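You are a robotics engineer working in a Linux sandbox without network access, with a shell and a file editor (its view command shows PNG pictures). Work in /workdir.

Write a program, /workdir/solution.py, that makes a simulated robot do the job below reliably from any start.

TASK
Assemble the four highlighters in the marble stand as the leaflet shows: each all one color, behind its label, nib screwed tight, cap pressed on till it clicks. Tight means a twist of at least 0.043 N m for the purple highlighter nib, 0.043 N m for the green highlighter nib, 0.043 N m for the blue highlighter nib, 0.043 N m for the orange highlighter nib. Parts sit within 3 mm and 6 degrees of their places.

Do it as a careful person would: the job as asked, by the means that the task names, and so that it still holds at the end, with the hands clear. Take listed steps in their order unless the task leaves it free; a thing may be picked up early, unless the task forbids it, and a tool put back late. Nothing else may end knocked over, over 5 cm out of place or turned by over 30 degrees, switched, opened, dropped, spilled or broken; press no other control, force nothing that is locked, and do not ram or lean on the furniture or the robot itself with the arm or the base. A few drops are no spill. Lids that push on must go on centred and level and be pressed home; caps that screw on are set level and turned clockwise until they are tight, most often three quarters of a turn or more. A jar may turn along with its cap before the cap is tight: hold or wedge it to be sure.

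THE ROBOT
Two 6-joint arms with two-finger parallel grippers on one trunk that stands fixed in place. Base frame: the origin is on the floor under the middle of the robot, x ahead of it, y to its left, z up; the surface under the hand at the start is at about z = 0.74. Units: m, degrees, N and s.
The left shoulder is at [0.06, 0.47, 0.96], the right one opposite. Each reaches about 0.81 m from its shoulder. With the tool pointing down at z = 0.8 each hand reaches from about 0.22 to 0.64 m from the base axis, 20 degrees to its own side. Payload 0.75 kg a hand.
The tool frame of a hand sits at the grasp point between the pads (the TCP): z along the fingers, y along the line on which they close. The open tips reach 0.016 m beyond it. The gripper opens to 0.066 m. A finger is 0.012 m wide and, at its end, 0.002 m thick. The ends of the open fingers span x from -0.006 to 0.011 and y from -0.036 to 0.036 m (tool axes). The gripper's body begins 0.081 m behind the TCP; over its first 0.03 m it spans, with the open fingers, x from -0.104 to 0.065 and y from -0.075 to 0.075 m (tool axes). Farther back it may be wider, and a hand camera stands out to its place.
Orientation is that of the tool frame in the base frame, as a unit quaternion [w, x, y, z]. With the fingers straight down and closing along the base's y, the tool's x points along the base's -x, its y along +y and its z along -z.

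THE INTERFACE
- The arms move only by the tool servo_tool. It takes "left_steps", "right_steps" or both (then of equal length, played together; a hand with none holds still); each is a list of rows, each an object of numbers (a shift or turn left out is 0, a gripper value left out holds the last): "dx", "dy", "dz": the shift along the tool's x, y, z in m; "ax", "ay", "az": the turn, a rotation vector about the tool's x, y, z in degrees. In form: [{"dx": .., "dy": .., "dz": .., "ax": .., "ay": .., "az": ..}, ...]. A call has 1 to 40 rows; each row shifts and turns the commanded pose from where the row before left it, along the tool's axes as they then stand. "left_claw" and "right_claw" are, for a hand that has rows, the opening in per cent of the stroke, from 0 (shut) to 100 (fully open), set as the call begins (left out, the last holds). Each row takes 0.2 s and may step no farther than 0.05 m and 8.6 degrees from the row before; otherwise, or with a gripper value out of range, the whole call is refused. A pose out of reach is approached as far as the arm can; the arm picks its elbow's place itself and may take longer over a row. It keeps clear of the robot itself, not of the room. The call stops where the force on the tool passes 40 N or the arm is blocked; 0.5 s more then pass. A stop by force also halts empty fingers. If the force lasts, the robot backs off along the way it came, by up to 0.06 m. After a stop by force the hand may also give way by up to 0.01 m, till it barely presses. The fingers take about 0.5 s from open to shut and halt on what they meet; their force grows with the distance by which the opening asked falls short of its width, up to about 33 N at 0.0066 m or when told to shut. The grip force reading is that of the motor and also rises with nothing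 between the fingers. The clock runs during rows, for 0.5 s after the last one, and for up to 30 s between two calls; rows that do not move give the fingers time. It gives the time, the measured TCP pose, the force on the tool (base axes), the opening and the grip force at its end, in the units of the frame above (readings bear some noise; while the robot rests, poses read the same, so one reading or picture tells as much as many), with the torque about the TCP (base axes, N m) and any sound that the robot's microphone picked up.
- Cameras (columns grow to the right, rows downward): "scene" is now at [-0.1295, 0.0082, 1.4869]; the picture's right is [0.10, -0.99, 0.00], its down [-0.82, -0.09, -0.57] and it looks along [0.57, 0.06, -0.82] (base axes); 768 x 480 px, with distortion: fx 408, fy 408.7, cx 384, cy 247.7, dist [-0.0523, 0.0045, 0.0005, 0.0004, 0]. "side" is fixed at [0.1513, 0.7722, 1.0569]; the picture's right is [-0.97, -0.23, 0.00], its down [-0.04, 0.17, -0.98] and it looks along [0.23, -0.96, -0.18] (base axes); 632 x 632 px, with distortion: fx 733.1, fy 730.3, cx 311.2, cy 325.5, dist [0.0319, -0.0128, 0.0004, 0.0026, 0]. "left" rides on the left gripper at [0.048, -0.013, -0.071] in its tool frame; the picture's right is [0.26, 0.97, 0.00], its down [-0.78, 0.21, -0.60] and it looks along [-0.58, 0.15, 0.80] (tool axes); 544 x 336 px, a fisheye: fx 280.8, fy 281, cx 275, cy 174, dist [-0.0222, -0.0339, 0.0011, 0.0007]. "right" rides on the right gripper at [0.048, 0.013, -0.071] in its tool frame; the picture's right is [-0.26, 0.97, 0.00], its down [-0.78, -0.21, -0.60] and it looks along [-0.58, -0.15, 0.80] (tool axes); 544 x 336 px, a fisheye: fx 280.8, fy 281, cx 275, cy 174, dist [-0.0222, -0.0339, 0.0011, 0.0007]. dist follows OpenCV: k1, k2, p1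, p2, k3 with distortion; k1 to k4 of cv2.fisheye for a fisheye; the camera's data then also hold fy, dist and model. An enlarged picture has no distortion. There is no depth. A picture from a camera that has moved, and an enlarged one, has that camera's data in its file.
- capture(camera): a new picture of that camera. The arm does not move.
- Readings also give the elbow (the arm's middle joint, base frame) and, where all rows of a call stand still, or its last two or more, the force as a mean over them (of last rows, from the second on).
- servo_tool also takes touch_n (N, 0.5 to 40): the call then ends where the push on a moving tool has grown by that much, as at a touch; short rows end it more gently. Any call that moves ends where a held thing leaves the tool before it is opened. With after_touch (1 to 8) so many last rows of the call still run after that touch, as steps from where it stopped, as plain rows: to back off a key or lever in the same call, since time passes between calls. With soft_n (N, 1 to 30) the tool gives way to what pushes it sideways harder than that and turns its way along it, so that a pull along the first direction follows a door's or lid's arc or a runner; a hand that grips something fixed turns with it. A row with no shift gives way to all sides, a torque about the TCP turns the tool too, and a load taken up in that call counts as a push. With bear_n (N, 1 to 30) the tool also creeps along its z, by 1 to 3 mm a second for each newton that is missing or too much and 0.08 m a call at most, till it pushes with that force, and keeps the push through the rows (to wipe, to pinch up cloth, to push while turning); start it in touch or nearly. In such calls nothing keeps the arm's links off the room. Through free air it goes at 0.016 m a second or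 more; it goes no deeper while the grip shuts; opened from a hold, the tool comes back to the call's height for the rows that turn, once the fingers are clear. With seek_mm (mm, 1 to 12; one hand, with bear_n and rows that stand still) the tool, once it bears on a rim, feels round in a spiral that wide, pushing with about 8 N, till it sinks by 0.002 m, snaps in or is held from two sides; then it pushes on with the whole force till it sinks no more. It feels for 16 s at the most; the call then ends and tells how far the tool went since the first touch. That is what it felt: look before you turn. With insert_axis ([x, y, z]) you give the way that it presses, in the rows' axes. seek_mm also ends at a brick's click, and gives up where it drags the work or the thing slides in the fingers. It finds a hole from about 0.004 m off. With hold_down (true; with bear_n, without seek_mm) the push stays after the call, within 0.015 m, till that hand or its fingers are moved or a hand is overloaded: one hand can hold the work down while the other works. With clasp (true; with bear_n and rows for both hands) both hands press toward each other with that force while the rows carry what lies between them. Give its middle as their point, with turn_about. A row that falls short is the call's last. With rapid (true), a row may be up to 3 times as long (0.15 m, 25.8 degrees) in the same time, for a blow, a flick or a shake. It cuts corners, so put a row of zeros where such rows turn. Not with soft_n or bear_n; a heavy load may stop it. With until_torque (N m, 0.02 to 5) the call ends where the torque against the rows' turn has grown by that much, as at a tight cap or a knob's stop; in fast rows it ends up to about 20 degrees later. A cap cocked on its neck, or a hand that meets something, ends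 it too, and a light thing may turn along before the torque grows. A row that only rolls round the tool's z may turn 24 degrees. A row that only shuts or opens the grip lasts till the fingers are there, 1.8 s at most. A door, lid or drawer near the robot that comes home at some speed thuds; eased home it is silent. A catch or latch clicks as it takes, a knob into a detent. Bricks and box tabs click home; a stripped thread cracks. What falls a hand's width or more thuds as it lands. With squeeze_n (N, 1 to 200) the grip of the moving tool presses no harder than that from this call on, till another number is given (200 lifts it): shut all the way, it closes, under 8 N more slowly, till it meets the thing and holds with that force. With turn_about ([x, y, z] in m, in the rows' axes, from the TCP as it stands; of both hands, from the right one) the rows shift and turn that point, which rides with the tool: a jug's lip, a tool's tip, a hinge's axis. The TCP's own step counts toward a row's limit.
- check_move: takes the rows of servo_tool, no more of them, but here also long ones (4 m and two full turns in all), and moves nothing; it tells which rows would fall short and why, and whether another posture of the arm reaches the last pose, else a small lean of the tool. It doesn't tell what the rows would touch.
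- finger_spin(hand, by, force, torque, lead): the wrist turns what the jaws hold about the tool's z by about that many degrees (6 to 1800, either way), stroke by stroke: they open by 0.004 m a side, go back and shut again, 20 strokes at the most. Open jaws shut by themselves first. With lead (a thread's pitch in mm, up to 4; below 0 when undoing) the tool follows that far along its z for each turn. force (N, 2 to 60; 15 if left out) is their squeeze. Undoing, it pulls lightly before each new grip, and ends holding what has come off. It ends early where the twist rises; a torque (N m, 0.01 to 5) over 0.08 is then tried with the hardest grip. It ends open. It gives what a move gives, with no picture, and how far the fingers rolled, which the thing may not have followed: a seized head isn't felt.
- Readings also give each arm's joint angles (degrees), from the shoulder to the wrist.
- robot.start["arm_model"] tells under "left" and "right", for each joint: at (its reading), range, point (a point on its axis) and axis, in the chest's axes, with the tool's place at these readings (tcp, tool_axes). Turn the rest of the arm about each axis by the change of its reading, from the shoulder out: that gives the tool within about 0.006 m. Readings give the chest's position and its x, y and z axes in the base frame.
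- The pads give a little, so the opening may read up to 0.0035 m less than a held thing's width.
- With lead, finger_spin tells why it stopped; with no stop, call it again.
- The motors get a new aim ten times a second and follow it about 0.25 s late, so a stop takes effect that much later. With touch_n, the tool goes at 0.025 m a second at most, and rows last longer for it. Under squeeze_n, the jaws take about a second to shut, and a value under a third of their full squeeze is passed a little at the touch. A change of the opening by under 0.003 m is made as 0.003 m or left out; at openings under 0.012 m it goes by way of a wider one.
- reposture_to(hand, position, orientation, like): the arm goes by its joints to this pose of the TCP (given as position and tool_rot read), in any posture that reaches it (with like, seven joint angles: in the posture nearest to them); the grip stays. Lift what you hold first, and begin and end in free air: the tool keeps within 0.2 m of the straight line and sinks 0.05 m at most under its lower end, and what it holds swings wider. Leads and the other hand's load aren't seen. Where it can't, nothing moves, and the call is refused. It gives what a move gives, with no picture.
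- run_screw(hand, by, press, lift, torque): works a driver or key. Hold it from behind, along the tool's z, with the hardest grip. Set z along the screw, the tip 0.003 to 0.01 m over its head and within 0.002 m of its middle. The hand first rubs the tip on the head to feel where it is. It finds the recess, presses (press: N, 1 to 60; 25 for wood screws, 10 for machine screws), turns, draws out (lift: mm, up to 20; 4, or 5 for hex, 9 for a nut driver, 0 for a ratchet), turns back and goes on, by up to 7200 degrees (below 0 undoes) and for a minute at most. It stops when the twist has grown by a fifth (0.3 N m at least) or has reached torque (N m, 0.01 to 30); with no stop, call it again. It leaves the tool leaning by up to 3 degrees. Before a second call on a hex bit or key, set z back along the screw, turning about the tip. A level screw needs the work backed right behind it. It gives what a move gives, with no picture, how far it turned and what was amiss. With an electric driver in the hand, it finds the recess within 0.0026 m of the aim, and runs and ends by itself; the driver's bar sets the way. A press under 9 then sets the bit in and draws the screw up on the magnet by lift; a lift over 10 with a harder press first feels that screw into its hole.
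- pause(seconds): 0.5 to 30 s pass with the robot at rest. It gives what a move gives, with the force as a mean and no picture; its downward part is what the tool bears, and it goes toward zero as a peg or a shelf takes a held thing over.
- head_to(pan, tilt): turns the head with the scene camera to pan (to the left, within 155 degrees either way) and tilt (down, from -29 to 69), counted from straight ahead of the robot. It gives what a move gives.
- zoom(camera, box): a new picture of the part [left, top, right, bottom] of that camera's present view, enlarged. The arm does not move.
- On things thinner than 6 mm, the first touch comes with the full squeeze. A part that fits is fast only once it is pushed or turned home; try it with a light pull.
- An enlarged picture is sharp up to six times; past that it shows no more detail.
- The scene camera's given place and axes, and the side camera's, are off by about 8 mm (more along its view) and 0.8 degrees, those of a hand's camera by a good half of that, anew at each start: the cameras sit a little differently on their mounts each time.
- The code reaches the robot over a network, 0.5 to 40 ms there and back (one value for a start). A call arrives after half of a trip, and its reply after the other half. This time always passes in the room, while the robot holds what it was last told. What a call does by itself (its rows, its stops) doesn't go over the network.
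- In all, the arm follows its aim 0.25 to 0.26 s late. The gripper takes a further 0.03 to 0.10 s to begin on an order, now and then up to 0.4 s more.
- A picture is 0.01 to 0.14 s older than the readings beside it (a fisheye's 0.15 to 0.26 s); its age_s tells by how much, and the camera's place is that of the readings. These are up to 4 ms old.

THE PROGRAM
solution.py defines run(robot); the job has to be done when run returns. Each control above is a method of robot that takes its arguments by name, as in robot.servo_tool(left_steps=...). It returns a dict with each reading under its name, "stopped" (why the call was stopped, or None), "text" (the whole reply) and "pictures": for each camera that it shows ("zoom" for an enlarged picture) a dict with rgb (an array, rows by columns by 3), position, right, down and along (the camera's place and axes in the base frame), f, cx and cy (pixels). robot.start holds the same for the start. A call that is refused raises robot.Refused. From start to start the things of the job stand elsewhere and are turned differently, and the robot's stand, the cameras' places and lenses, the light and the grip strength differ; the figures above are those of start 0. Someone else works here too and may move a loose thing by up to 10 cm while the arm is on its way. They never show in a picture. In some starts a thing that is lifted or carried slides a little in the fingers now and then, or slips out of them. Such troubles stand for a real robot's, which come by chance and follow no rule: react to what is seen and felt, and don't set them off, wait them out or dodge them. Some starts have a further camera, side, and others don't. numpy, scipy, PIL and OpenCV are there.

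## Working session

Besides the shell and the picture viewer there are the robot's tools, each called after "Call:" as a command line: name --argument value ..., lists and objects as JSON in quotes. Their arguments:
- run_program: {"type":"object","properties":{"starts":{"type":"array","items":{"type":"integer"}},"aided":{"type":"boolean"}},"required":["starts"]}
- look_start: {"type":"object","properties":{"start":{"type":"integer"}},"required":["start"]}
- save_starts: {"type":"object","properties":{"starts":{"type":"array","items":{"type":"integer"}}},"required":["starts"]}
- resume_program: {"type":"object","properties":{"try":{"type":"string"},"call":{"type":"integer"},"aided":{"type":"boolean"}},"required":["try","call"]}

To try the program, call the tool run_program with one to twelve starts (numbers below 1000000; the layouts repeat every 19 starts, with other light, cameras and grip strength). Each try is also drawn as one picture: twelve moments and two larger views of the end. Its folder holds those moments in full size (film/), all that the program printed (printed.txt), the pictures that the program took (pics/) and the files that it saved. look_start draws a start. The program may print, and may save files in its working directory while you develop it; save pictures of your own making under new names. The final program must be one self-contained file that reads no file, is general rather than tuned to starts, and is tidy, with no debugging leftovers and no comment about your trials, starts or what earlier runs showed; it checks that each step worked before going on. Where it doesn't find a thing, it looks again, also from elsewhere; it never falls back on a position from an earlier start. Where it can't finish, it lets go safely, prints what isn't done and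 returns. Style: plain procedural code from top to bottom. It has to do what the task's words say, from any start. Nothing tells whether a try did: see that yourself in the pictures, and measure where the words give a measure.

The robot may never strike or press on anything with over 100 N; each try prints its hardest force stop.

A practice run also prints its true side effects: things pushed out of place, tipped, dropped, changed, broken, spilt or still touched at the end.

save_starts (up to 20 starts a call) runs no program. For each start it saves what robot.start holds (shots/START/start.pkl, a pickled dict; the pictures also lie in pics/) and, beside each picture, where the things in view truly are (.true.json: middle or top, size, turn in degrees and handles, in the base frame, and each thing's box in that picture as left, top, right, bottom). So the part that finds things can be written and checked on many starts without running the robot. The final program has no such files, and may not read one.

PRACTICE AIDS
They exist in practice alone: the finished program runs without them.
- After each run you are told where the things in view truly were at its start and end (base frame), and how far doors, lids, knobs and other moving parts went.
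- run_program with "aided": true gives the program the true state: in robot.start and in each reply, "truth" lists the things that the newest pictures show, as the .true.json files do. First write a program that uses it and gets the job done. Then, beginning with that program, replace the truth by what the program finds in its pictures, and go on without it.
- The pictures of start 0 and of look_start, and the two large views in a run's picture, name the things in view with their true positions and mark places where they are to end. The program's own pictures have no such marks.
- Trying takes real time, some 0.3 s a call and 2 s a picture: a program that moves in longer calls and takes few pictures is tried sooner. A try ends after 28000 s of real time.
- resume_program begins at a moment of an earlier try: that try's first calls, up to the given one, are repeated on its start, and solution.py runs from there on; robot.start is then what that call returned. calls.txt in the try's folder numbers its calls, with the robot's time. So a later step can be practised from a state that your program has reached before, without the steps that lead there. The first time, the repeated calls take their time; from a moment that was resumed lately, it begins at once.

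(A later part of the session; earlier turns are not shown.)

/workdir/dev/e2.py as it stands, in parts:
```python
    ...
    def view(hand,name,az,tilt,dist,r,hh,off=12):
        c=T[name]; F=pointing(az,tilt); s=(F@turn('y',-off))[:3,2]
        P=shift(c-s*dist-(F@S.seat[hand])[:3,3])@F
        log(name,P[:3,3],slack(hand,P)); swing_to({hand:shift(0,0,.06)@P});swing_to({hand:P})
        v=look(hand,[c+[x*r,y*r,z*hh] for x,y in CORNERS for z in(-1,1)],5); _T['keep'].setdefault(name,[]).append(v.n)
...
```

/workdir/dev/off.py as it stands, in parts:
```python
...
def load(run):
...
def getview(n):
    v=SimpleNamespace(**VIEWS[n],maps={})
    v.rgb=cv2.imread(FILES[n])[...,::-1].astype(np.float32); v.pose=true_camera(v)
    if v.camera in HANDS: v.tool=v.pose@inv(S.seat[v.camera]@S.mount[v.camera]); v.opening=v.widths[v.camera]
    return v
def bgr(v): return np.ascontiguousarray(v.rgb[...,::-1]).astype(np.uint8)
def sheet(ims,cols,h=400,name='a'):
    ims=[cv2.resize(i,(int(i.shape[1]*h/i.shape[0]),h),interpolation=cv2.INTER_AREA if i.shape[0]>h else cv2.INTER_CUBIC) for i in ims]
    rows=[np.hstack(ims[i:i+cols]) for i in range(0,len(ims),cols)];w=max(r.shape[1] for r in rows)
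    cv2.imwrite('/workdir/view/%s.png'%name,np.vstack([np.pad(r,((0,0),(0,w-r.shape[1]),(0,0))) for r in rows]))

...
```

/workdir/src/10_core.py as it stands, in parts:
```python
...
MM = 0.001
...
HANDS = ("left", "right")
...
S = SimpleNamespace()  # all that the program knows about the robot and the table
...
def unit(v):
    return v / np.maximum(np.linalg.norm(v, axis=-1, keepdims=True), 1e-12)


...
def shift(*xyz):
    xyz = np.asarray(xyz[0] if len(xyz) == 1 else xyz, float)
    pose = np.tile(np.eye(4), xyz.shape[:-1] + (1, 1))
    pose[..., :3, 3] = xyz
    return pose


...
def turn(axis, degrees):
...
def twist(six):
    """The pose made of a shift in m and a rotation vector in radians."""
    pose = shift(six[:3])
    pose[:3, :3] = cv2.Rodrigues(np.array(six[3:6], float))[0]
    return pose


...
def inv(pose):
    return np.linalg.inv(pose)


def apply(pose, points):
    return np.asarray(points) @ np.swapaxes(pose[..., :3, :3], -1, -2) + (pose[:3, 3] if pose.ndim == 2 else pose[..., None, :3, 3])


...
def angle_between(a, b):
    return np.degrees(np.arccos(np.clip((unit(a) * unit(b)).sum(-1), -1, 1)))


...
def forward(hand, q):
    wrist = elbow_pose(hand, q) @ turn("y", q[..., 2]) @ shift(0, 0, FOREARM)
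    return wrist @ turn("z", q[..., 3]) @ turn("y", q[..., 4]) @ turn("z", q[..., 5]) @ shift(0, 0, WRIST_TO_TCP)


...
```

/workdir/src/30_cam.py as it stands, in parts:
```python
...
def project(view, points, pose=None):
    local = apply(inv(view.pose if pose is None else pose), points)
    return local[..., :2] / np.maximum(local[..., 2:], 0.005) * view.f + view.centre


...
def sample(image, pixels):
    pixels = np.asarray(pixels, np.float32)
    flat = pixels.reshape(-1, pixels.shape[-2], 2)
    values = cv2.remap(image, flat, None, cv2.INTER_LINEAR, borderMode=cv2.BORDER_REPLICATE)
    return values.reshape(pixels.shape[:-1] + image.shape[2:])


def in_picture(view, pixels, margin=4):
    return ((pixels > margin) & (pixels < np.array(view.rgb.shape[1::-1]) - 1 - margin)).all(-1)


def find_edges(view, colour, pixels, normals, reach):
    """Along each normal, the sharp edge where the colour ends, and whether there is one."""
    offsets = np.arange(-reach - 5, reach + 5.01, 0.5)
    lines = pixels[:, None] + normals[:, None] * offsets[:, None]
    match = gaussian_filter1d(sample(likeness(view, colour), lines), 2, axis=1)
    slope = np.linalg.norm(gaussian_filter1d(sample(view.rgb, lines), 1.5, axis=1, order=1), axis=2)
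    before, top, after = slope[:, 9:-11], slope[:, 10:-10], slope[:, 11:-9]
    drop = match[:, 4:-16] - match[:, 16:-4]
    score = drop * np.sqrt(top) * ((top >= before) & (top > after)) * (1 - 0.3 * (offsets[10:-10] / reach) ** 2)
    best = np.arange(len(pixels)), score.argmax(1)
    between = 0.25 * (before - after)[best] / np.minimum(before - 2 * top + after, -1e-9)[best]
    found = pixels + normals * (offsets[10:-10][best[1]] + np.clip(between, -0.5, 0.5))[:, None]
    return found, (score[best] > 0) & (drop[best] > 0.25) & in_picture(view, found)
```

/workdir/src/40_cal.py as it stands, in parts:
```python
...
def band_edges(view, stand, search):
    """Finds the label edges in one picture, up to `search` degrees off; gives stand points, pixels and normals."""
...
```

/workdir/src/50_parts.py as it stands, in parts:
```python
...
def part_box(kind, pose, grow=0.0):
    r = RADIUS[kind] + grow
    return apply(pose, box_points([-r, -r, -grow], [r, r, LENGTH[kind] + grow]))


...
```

```bash
cd /workdir; for f in dev/off.py dev/c3.py dev/c4.py dev/s1.py dev/e9.py dev/e6.py dev/e7.py dev/e5.py dev/last.sh; do echo "### $f"; cat $f; done; ls runs | tail -30; df -h /workdir | tail -1
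```

```text
### dev/off.py
# offline helpers: load the sources and a run's trace
import sys,glob,pickle,json,os
for _f in sorted(glob.glob('/workdir/src/[1-8]*.py')): exec(compile(open(_f).read(),_f,'exec'))
sys.path.insert(0,'/workdir/dev')
np.set_printoptions(precision=4, suppress=True, linewidth=220)
if 'Part' not in globals():
    class Part(SimpleNamespace):
        __eq__=object.__eq__; __hash__=object.__hash__
def log(*a): print(*a)
def load(run):
    global TR,RUN,VIEWS
    RUN='/workdir/runs/'+run; TR=pickle.load(open(RUN+'/trace.pkl','rb'))
    for k,v in TR['state'].items(): setattr(S,k,v)
    if 'parts' in TR['state']: S.parts={k:Part(**d) for k,d in S.parts.items()}
    VIEWS={v['n']:v for v in TR['views']}
    global FILES
    fs=sorted(glob.glob(RUN+'/pics/*_zoom.png'),key=lambda f:int(os.path.basename(f).split('_')[0]));FILES=dict(zip(list(VIEWS)[::-1],fs[::-1]))
    if len(fs)!=len(VIEWS): print('pictures',len(fs),'views',len(VIEWS))
def getview(n):
    v=SimpleNamespace(**VIEWS[n],maps={})
    v.rgb=cv2.imread(FILES[n])[...,::-1].astype(np.float32); v.pose=true_camera(v)
    if v.camera in HANDS: v.tool=v.pose@inv(S.seat[v.camera]@S.mount[v.camera]); v.opening=v.widths[v.camera]
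    return v
def bgr(v): return np.ascontiguousarray(v.rgb[...,::-1]).astype(np.uint8)
def sheet(ims,cols,h=400,name='a'):
    ims=[cv2.resize(i,(int(i.shape[1]*h/i.shape[0]),h),interpolation=cv2.INTER_AREA if i.shape[0]>h else cv2.INTER_CUBIC) for i in ims]
    rows=[np.hstack(ims[i:i+cols]) for i in range(0,len(ims),cols)];w=max(r.shape[1] for r in rows)
    cv2.imwrite('/workdir/view/%s.png'%name,np.vstack([np.pad(r,((0,0),(0,w-r.shape[1]),(0,0))) for r in rows]))

def overlay(v,part,pose,others=(),held=False,k=1):
    im=cv2.resize(bgr(v),None,fx=k,fy=k,interpolation=cv2.INTER_CUBIC)
    for c in cv2.findContours((finger_mask(v)>held).astype(np.uint8),cv2.RETR_LIST,cv2.CHAIN_APPROX_NONE)[0]: cv2.polylines(im,[c*k],True,(255,255,0),1)
    for paint,pts,nr in outline(v,part,pose,others):
        for p in project(v,apply(pose,pts)) if len(pts) else []: cv2.circle(im,tuple(np.round(((p+.5)*k-.5)*8).astype(int)),8,(0,0,255) if paint!='orange' else (255,255,255),-1,cv2.LINE_AA,3)
    return im

def showfits(ns,cols=4,h=450):
    ims=[]
    for n in ns:
        v=getview(n); im=None
        for f in TR.get('fits',[]):
            if n in f['n'] and f['kind'] in SHAPES:
                o=overlay(v,Part(kind=f['kind'],colour=f['colour']),f['pose'],[Part(**d) for d in f['others']],f['held']); b=bgr(v)
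                if im is None: im=o
                else: m=(o!=b).any(2); im[m]=o[m]
        im=bgr(v) if im is None else im; cv2.putText(im,str(n),(4,20),0,.7,(0,255,255),2); ims.append(im)
    sheet(ims,cols,h)
### dev/c3.py
exec(open('/workdir/dev/off.py').read())
D={}
for run in sorted(r for r in os.listdir('/workdir/runs') if r[:3] in('023','024')):
    load(run); first=TR['keep']['views'][0]; ns=[n for n in VIEWS if n<first][1:]
    out=[]; calls={c[0]:c for c in TR['calls']}
    for n in ns:
        v=getview(n); e=band_edges(v,S.stand,0.7)
        if e is None: print(run,n,'none'); continue
        if v.camera in HANDS:
            h=v.camera; S.reading=calls[n-1][3]; v.lag=inverse(h,calls[n-1][4][h])-v.joints
            rows=calls[n-1][2][h+'_steps']; S.reading=calls[max(k for k in calls if k<n-1)][3]; v.dir=np.sign(v.joints-read_joints(h))
        v.rgb=None; v.maps={}; out.append((v,e))
    low={}
    for h in HANDS:
        qs=[]
        for n,name,k,r,cmd,_ in TR['calls']:
            S.reading=r
            if h+'_steps' in k: qs.append(read_joints(h)+S.offset[h])
        qs=np.array(qs); P=forward(h,np.concatenate([np.linspace(a,b,20) for a,b in zip(qs,qs[1:])])); B=gripper_balls(h,STROKE)
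        low[h]=round(float((apply(P,B[:,:3])[...,2]-B[:,3]).min()-TABLE_Z),3)
    print(run,low)
    D[run]=(out,S.stand,dict(S.offset),dict(S.mount),S.scene_error,S.seat)
pickle.dump(D,open('/workdir/view/sight.pkl','wb'))
### dev/c4.py
exec(open('/workdir/dev/off.py').read())
D=pickle.load(open('/workdir/view/sight.pkl','rb'))
def torque(h,q):
    P=forward(h,q+np.vstack([np.zeros(6),.01*np.eye(6)])); com=apply(P,[[0,0,-.12]])[:,0,2]
    return -(com[1:]-com[0])/np.radians(.01)
def fitarm(h,ss,stand,extra):
    ss=[s for s in ss if s[0].camera==h]
    feats=np.array([extra(v) for v,_ in ss]); k=feats.shape[1]  # views,k,6
    spread=np.r_[.5,.5,.5,2,2,2,[4*MM]*3,[.008]*3,[.008]*3,.02,np.ones(k)]
    W=[]
    for v,(p,f,n) in ss:
        local=apply(inv(v.pose)@stand,p)
        J=np.array([((project(v,apply(twist(e),local),np.eye(4))-project(v,local,np.eye(4)))*n).sum(1)/v.f for e in np.diag([.25*MM]*3+[.001]*3)]).T
        b,s,_=np.linalg.svd(J,full_matrices=False); W.append(b.T/np.hypot(s,.3/v.f)[:,None])
    def res(x):
        y=x*spread; st=stand@shift(y[12:15])@turn('z',np.degrees(y[15])); out=[]
        for (v,(p,f,n)),w,ft in zip(ss,W,feats):
            cam=forward(h,v.joints+y[:6]+y[16:]@ft)@inv(forward(h,v.joints))@v.given@twist(y[6:12])
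            out.append(w@(((project(v,apply(st,p),cam)-f)*n).sum(1)/v.f))
        return np.concatenate(out+[x])
    r=least_squares(res,np.zeros(len(spread)),max_nfev=10)
    return np.sqrt((r.fun[:6*len(ss)]**2).mean()),(r.x*spread)
I=np.eye(6)
models={'none':lambda v:np.zeros((0,6)),'grav':lambda v:(I*torque(v.camera,v.joints))[1:5]*5,'gsign':lambda v:(I*np.tanh(torque(v.camera,v.joints)/.01))[1:5],
 'dir':lambda v:I*v.dir,'lag':lambda v:I*v.lag,'lin':lambda v:I*np.radians(v.joints-[0,20,80,0,60,0]),'sin':lambda v:np.vstack([I*np.sin(np.radians(v.joints)),I*np.cos(np.radians(v.joints))])}
if __name__=='__main__':
  print(list(models))
  for run,(ss,stand,*_) in list(D.items())[:9]:
    for h in HANDS: print(run[4:],h[0],' '.join('%.2f'%fitarm(h,ss,stand,m)[0] for m in models.values()))
### dev/s1.py
exec(open('/workdir/dev/off.py').read())
import time
CAPS=[];ims=[]; L=[]
def log(*a): L.append(a)
for run in sys.argv[1:]:
    load(run); T=TR['keep']['truth']
    views=[getview(n) for n in TR['keep']['views']]
    S.parts={(k,c):Part(k,c) for k in KINDS for c in HUES}; S.fixtures=np.full(ROOM_SHAPE,ROOMY,np.float32)
    E=[];R=[];t=time.time(); bare=bare_table(views); spots=CELLS[footprint(CELLS[bare],0)&(distance_transform_edt(~bare)*VOXEL<.024)]
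    for k in ('barrel','cap','cartridge','nib'):
        for c in HUES:
            p=S.parts[k,c]; p.pose=find_part(views,p,spots)
            tt=[t_ for n,t_ in T.items() if n.split()[0]==c and n.split()[-1]==k]
            l=L.pop() if L else (0,)*8
            if p.pose is None: print(run,'MISSING',c,k,l[3:]); continue
            e=(middle(k,p.pose)-tt[0]['centre'])/MM if tt else np.zeros(3); E.append(e); R.append('%s%s %.2f/%.2f'%(c[0],k[:3],l[4],l[5]))
            if np.linalg.norm(e)>5.5 or (tt and (tt[0]['tilt']>45)==is_upright(p.pose)): print(run,'ERR',c,k,e.round(1),l[3:])
            if k=='cap' and not is_upright(p.pose): CAPS.append((run,c,p.pose,tt and tt[0]['yaw']))
    t1=time.time(); map_fixtures(bare); print(run,'%.0fs'%(t1-t),np.median(E,0).round(1),np.abs(E-np.median(E,0)).max(0).round(1),' '.join(r for r in R if float(r.split()[1][:4])<.62 or float(r[-4:])<.4))
    im=np.dstack([bare*90,S.heights*1800,S.heights*1800]).astype(np.uint8)
    for p in others_than(): im[footprint(part_box(p.kind,p.pose),0)]=(0,0,255)
    for b in ((S.bare-ROOM_LOW)/VOXEL).round().astype(int): im[b[0],b[1]]=255
    ims.append(im[::-1,::-1])
sheet(ims,3,360)
pickle.dump(CAPS,open('/workdir/view/caps.pkl','wb'))
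### dev/e9.py
def main(robot):
    begin(robot); log(_time.strftime('%X')); calibrate()
    _T['keep']['truth']=K={}
    c0=globals()['call']
    def c1(name,**k):
        r=c0(name,**k)
        for t in r.get('truth',[]): K[t['name']]=t
        return r
    globals()['call']=c1
    _T['keep']['views']=[v.n for v in survey_views(0)]
    checkpoint('cal'); log(_time.strftime('%X'))
### dev/e6.py
def mom(h):
    t=tool(h); m=np.array(S.reading[h+'_moment']); return 'Mz %.3f Mtool %.3f'%(m[2],m@t[:3,2]), S.reading[h+'_contact_force']
def main(robot):
    restore(robot); c='orange'; h='right'
    b=S.parts['barrel',c]; p,seat=S.held[h]
    g=S.stand@shift(apply(inv(S.stand)@b.pose,[0,0,.078])); foot=seat[:3,3]
    at=lambda az,z=0: holding_at(h,raised(g,z),az) if S.held[h] else raised(g,z)@turn('z',az)@inv(seat)
    def where(): return ((apply(tool(h),foot)-g[:3,3])/MM).round(1)
    log(where(),mom(h),tr(c+' nib',c+' barrel'))
    def arc(a0,a1,z,**k):
        n=int(abs(a1-a0)/6)+1
        js=inverse(h,np.array([at(a,z) for a in np.linspace(a0,a1,n+1)[1:]]))
        send({h:commands_for(h,js)},**k)
    az=142.5
    for stroke,sq in enumerate([8,8,8,8,8,8,8,4,4,8,8,12,16,24,200,200]):
        set_jaws(h,0,squeeze_n=sq); log('shut',opening(h),S.reading[h+'_grasp_force'],where())
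        z=where()[2]*MM-.001
        while az>70:
            d=24 if stroke>6 else az-(46.5 if stroke==0 else 70)
            arc(az,az-d,z); az-=d
            if stroke>6: log(az,where(),mom(h),opening(h))
        log('TRUTH',sq,tr(c+' nib',c+' highlighter barrel',' stand'))
        set_jaws(h,.030); z=.005
        if stroke>6: look(h,part_box('nib',g,.012))
        arc(az,214,z); az=214
        log('back',where(),mom(h),tr(c+' nib'))
        nudge(h,at(az,z),foot); checkpoint('s%d'%stroke)
### dev/e7.py
def main(robot):
    restore(robot); c='orange'; h='right'
    b=S.parts['barrel',c]; nib,seat=S.held[h]
    g=S.stand@shift(apply(inv(S.stand)@b.pose,[0,0,.078])); nib.pose=g; S.held[h]=None
    S.parts['cartridge',c].pose=None
    if ('cap',c) not in S.parts: S.parts['cap',c]=Part(kind='cap',colour=c,pose=shift(.522,-.263,.74),failed=0)
    p=S.parts['cap',c]
    L=plan(p,g,[b,nib]); log(vars(L)|dict(pose=0)); h=L.hand
    take(p,L)
    travel(h,holding_at(h,raised(g,.05),L.put))
    v=check_held(h,[part_box('nib',g,.002)])
    P,s=fit_part([v],nib,nib.pose,np.eye(4),(2,2,2,1,1,2),others_than(nib)); log('nib',s,(P-nib.pose)[:3,3])
    g=shift(P[0,3]-g[0,3],P[1,3]-g[1,3],0)@g; foot=S.held[h][1][:3,3]
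    at=lambda z=0: holding_at(h,raised(g,z),L.put)
    def where(): return ((apply(tool(h),foot)-g[:3,3])/MM).round(1)
    log(sink_to(h,at(.026),foot)); checkpoint('over')
    for z in range(22,3,-3):
        nudge(h,at(z*MM),foot); log(z,where(),S.reading[h+'_contact_force'])
    checkpoint('on'); log(tr(c+' barrel',c+' nib'))
    for i in range(16):
        w=where()*MM
        send({h:[shift(-.7*w[0],-.7*w[1],-.003)@S.command[h]]*3})
        log(i,where(),S.reading[h+'_contact_force'],S.reading[h+'_moment'],(inverse(h,S.command[h])-read_joints(h)).round(2),opening(h),[t[1:] for t in tr(c+' barrel')])
        if S.reading[h+'_contact_force'][2]>32: break
    look(h,part_box('cap',g,.012))
    nudge(h,at(0),foot); let_go(h,g); glide(h,raised(tool(h),.06)); look(h,part_box('cap',g,.012)); log(tr(c+' barrel',' stand'))
### dev/e5.py
def park(h): travel(h,park_pose(h))
def main(robot):
    restore(robot); c='orange'
    b=S.parts['barrel',c]; ct=S.parts['cartridge',c]; ct.pose=b.pose@shift(0,0,.026); S.parts['cartridge','purple'].pose=None
    p=S.parts['nib',c]; g=S.stand@shift(apply(inv(S.stand)@b.pose,[0,0,.078]))
    L=plan(p,g,[b,ct]); log(vars(L)|dict(pose=0)); h=L.hand
    take(p,L)
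    travel(h,holding_at(h,raised(g,.032),L.put))
    v=check_held(h,[part_box('barrel',b.pose@shift(0,0,-.0),.002)[1::2]-[0,0,.025]])
    P,s=fit_part([v],b,b.pose,np.eye(4),(2,2,.5,1,1,2),others_than(b)); log('barrel',s,(P-b.pose)[:3,3]); b.pose=P
    g=S.stand@shift(apply(inv(S.stand)@b.pose,[0,0,.078])); foot=S.held[h][1][:3,3]
    at=lambda az,z=0: holding_at(h,raised(g,z),az)
    log(sink_to(h,at(L.put,.023),foot))
    log('sunk',feel_in(h,at(L.put,.008),foot,.006))
    look(h,part_box('nib',g,.012)); log(tr(c+' nib',c+' barrel',c+' cart'))
    m=merits(free_room([p,b,ct]),h,'nib',[g],14)[0]
    for t in range(19,28): log(TILTS[t],''.join('#' if x>.5 else '+' if x>.1 else '.' for x in m[t]))
    checkpoint('set'); log(L.put)
### dev/last.sh
#!/bin/bash
d=$(ls -dt /workdir/runs/*/ | head -1); echo $d; cut -c1-${1:-220} $d/log.txt | sed 's/np.float64//g'
011_start0
012_start0
013_start0
014_start0
015_start0
016_start0
017_start0
018_start0
019_start0
020_start0
021_start0
022_start19
022_start20
022_start21
022_start22
023_start20
023_start21
023_start22
024_start23
024_start24
024_start25
024_start26
024_start27
024_start28
024_start29
024_start30
024_start31
024_start32
024_start35
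024_start37
/dev/vda        252G  2.1G   80G   3% /
```

View /workdir/start0/pics/000_scene.png

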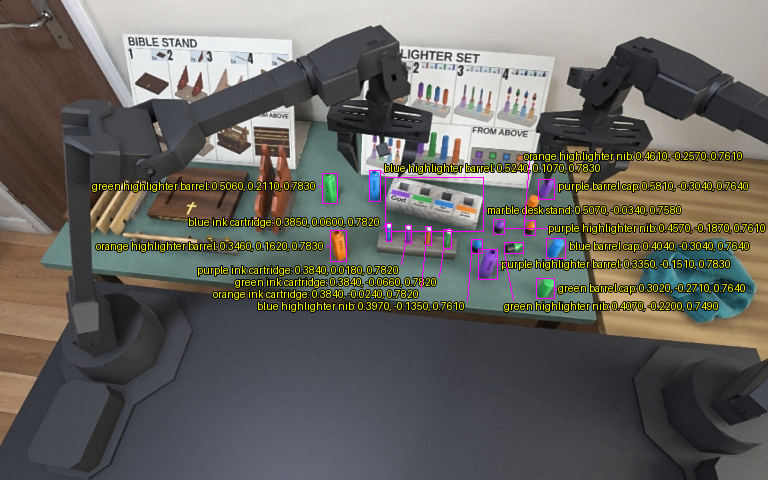

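```bash
cd /workdir; cat > dev/c5.py <<'E'
exec(open('/workdir/dev/off.py').read())
D=pickle.load(open('/workdir/view/sight.pkl','rb'))
def fitarm(h,ss,stand,use):
    ss=[s for s in ss if s[0].camera==h]
    spread=np.r_[.5,.5,.5,2,2,2,[4*MM]*3,[.008]*3,[.008]*3,.02,np.array([.03,1.,.002,.03,.05,.003,.003,.003,.003])*use+1e-12]
    W=[]
    for v,(p,f,n) in ss:
        local=apply(inv(v.pose)@stand,p)
        J=np.array([((project(v,apply(twist(e),local),np.eye(4))-project(v,local,np.eye(4)))*n).sum(1)/v.f for e in np.diag([.25*MM]*3+[.001]*3)]).T
        b,s,_=np.linalg.svd(J,full_matrices=False); W.append(b.T/np.hypot(s,.3/v.f)[:,None])
    def res(x):
        y=x*spread; st=stand@shift(y[12:15])@turn('z',np.degrees(y[15])); out=[]
        fs,bias,_,xs,k1=y[16:21]
        for (v,(p,f,n)),w in zip(ss,W):
            cam=forward(h,v.joints+y[:6])@inv(forward(h,v.joints))@v.given@twist(y[6:12])
            P=apply(st,p*[1+xs,1,1])
            mount=forward(h,v.joints)@S.seat[h]   # plain camera
            loc=apply(inv(cam@inv(v.given)@mount),P); th=np.arctan2(np.linalg.norm(loc[:,:2],axis=1),loc[:,2]); th2=th*(1+fs+k1*th**2)
            loc=np.c_[unit(loc[:,:2])*np.sin(th2)[:,None],np.cos(th2)]
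            px=project(v,apply(mount,loc),v.given)
            out.append(w@((((px-f)*n).sum(1)+bias*v.f/280)/v.f))
        return np.concatenate(out+[x])
    r=least_squares(res,np.zeros(len(spread)),max_nfev=10)
    return np.sqrt((r.fun[:6*len(ss)]**2).mean()),(r.x*spread),r.fun[:6*len(ss)].reshape(-1,6)
I=np.eye(9)
if __name__=='__main__':
  for run,(ss,stand,_,_,_,seat) in list(D.items())[:10]:
    S.seat=seat
    for h in HANDS:
        o=[fitarm(h,ss,stand,u) for u in (0*I[0],I[0],I[1],I[3],I[0]+I[4])]
        print(run[4:],h[0],' '.join('%.2f'%a[0] for a in o),o[1][1][16].round(4),o[2][1][17].round(2),o[3][1][19].round(4),o[4][1][[16,20]].round(4))
E
python3 dev/c5.py
```

```text
start20 l 1.33 1.29 0.89 0.96 1.28 0.0049 -0.05 0.005 [ 0.0048 -0.0009]
start20 r 1.97 1.96 1.24 1.43 1.93 -0.0034 -0.09 0.0099 [-0.0054 -0.0024]
start21 l 1.46 1.46 0.92 1.00 1.46 0.0006 -0.05 0.0062 [0.0008 0.0006]
start21 r 1.46 1.37 0.98 1.23 1.36 0.0082 -0.08 0.0068 [0.0096 0.0019]
start22 l 0.73 0.72 0.64 0.67 0.72 -0.0003 0.02 -0.0017 [-0.0003 -0.0001]
start22 r 0.50 0.46 0.43 0.47 0.45 0.0029 -0.02 0.0013 [0.0033 0.0008]
start23 l 3.22 3.13 1.58 2.10 3.11 0.0104 -0.13 0.0143 [0.0127 0.0051]
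start23 r 0.73 0.72 0.58 0.65 0.71 0.0018 -0.03 0.0035 [ 0.0014 -0.001 ]
start24 l 1.80 1.80 0.82 1.00 1.80 0.0 -0.08 0.0093 [ 0.     -0.0001]
start24 r 1.19 1.18 1.10 1.16 1.18 0.0024 -0.03 0.0016 [ 0.002  -0.0006]
start25 l 1.84 1.79 0.95 1.10 1.75 0.0066 -0.07 0.008 [0.0089 0.0029]
start25 r 0.80 0.79 0.50 0.77 0.76 0.0022 -0.08 0.0047 [ 0.0014 -0.002 ]
start26 l 2.43 2.35 1.46 1.73 2.35 0.0089 -0.11 0.0112 [0.0089 0.0001]
start26 r 2.53 2.53 1.06 1.75 2.50 -0.0014 -0.11 0.0117 [-0.0033 -0.0038]
start27 l 2.40 2.29 0.96 1.22 2.27 0.0107 -0.11 0.0124 [ 0.0102 -0.0023]
start27 r 0.73 0.72 0.62 0.68 0.72 0.0013 -0.02 0.0017 [ 0.0012 -0.0002]
start28 l 3.43 3.30 1.46 1.61 3.29 0.0143 -0.14 0.0161 [ 0.0126 -0.002 ]
start28 r 0.52 0.52 0.52 0.52 0.52 0.0007 0.0 -0.0001 [ 0.0005 -0.0004]
start29 l 1.79 1.70 1.07 1.35 1.70 0.0077 -0.08 0.0072 [0.008  0.0007]
start29 r 1.40 1.38 0.93 1.19 1.37 0.0041 -0.05 0.0048 [ 0.0032 -0.0018]
```

```bash
cd /workdir; cat > dev/c6.py <<'E'
src=open('/workdir/dev/c5.py').read().split("if __name__")[0]; exec(src)
fe=open('/workdir/src/30_cam.py').read(); fe=fe[fe.index('def find_edges'):]
for run in ['023_start20','024_start23','024_start26','024_start28']:
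    load(run); first=TR['keep']['views'][0]; ns=[n for n in VIEWS if n<first][2:]
    vs=[getview(n) for n in ns]
    for g in (1,1.6,2.2):
        exec(fe.replace('sample(view.rgb, lines)','(sample(view.rgb, lines)/255)**%g*255'%g))
        ss=[(v,band_edges(v,S.stand,.7)) for v in vs]; ss=[s for s in ss if s[1]]
        for h in HANDS:
            o=[fitarm(h,ss,S.stand,u) for u in (0*I[0],I[1])]
            print(run[4:],g,h[0],len(ss),' '.join('%.2f'%a[0] for a in o),o[1][1][17].round(2),np.sqrt((o[1][2]**2).mean(0)).round(1),o[1][1][:6].round(2),(o[1][1][6:9]/MM).round(1))
E
time python3 dev/c6.py
```

```text
start20 1 l 20 1.33 0.89 -0.05 [0.7 0.5 1.1 0.9 1.  1.1] [ 0.32 -0.21  0.29 -2.33  0.38 -1.51] [-2.8 -0.3  1.5]
start20 1 r 20 1.97 1.24 -0.09 [0.6 1.1 0.7 1.2 1.2 2.1] [-0.1   0.1   0.45  0.66 -0.86 -0.87] [-1.9  0.1  2.7]
start20 1.6 l 20 0.77 0.74 0.01 [0.7 0.4 1.2 0.8 0.6 0.4] [ 0.33 -0.13  0.25 -2.34  0.4  -1.48] [-3.   0.1  1.4]
start20 1.6 r 20 1.10 1.03 -0.02 [0.6 0.9 0.6 1.  1.  1.7] [-0.1   0.07  0.47  0.68 -0.88 -0.82] [-1.8  0.   3. ]
start20 2.2 l 20 1.39 0.78 0.06 [0.7 0.4 1.3 0.9 0.6 0.5] [ 0.33 -0.11  0.23 -2.35  0.4  -1.43] [-3.   0.3  1.3]
start20 2.2 r 20 1.08 0.95 0.03 [0.6 0.9 0.5 1.1 0.9 1.5] [-0.1   0.08  0.48  0.69 -0.89 -0.79] [-1.8  0.1  2.9]
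start23 1 l 20 3.22 1.58 -0.13 [1.1 1.2 0.9 1.  2.3 2.2] [-0.28  0.46 -0.52  1.31 -1.05  0.97] [ 0.6 -5.8 -5.4]
start23 1 r 20 0.73 0.58 -0.03 [0.5 0.4 0.5 0.8 0.4 0.8] [ 0.62  0.16 -0.01 -4.39 -0.5   4.4 ] [ 0.4 -0.5 -0.3]
start23 1.6 l 20 1.83 1.27 -0.06 [0.9 1.1 0.7 0.8 1.9 1.7] [-0.27  0.59 -0.56  1.28 -1.04  0.93] [ 0.6 -5.5 -5.6]
start23 1.6 r 20 0.60 0.59 0.01 [0.5 0.4 0.5 0.7 0.4 0.8] [ 0.61  0.08  0.02 -4.39 -0.52  4.35] [ 0.4 -0.5 -0. ]
start23 2.2 l 20 1.15 1.15 0.0 [0.8 1.  0.6 0.7 1.6 1.6] [-0.26  0.64 -0.57  1.27 -1.05  0.94] [ 0.7 -5.4 -5.7]
start23 2.2 r 20 0.63 0.46 0.04 [0.2 0.4 0.5 0.5 0.5 0.7] [ 0.61  0.27 -0.09 -4.37 -0.52  4.42] [ 0.6 -0.2 -0.2]
start26 1 l 20 2.43 1.46 -0.11 [1.  1.4 1.2 1.3 1.7 2. ] [-0.2   0.09 -0.01  3.46  2.33 -1.48] [-1.2 -3.  -0.9]
start26 1 r 20 2.53 1.06 -0.11 [0.5 1.1 0.8 0.8 1.5 1.3] [ 0.1  -0.31  0.7   0.79 -0.88 -0.01] [ 2.  -2.6  7.4]
start26 1.6 l 20 1.11 1.10 -0.01 [1.  1.2 1.1 1.2 1.1 1. ] [-0.19  0.02 -0.    3.46  2.33 -1.41] [-1.1 -2.8 -0.9]
start26 1.6 r 20 1.11 0.85 -0.04 [0.4 0.9 0.6 0.7 1.2 1. ] [ 0.1  -0.23  0.68  0.8  -0.86  0.09] [ 2.1 -2.3  6.9]
start26 2.2 l 20 1.49 0.97 0.06 [0.9 1.1 1.  1.2 1.  0.6] [-0.18  0.01 -0.02  3.46  2.34 -1.37] [-1.  -2.5 -1.1]
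start26 2.2 r 20 0.91 0.75 0.03 [0.4 0.9 0.5 0.6 1.1 0.8] [ 0.1  -0.21  0.68  0.81 -0.85  0.12] [ 2.2 -2.1  6.7]
start28 1 l 20 3.43 1.46 -0.14 [0.9 1.2 1.  1.7 1.4 2.2] [-0.03 -0.12  0.23  0.13 -0.65  1.9 ] [ 4.9 -5.5 -3.2]
start28 1 r 20 0.52 0.52 0.0 [0.6 0.4 0.5 0.3 0.6 0.7] [-0.45 -0.33 -0.13  2.81  0.38  1.25] [ 0.4 -4.5  1.6]
start28 1.6 l 20 1.48 1.08 -0.05 [0.6 0.9 0.8 1.4 1.  1.5] [-0.02  0.12  0.08  0.09 -0.61  1.87] [ 4.9 -4.8 -3.6]
start28 1.6 r 20 1.30 0.55 0.05 [0.6 0.4 0.5 0.5 0.6 0.7] [-0.45 -0.35 -0.1   2.82  0.37  1.26] [ 0.4 -4.4  1.6]
start28 2.2 l 20 1.11 0.97 0.02 [0.6 0.8 0.8 1.2 0.9 1.4] [-0.02  0.25  0.02  0.07 -0.61  1.82] [ 4.9 -4.5 -3.7]
start28 2.2 r 20 2.16 0.59 0.09 [0.5 0.5 0.5 0.6 0.6 0.8] [-0.46 -0.37 -0.08  2.83  0.37  1.26] [ 0.5 -4.3  1.5]
real	0m38.064s
user	0m36.476s
sys	0m0.375s
```

```bash
cd /workdir; python3 - <<'E'
import re
p='src/30_cam.py'; s=open(p).read()
s=s.replace("gaussian_filter1d(sample(view.rgb, lines), 1.5","gaussian_filter1d(sample(view.rgb, lines) ** 2, 1.5").replace("score = drop * np.sqrt(top) *","score = drop * top ** 0.35 *")
open(p,'w').write(s)
E
cat > dev/v1.py <<'E'
exec(open('/workdir/dev/off.py').read())
CAPS=pickle.load(open('/workdir/view/caps.pkl','rb'))
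ims=[]
for run,c,pose,yaw in CAPS[:8]:
    load(run)
    for n in TR['keep']['views']:
        v=getview(n); px=project(v,part_box('cap',pose,.004))
        if not in_picture(v,px).all(): continue
        m=px.mean(0); r=np.ptp(px,axis=0).max()/2
        im=cv2.warpAffine(bgr(v),np.array([[100/r,0,100-m[0]*100/r],[0,100/r,100-m[1]*100/r]]),(200,200),flags=cv2.INTER_CUBIC)
        cv2.putText(im,run[-2:]+v.camera[0]+' %d'%angle_between(pose[:3,2],v.pose[:3,3]-pose[:3,3]),(2,14),0,.5,(255,255,255),1); ims.append(im)
sheet(ims,7,200); print(len(CAPS))
E
python3 dev/v1.py
```

```text
16
```

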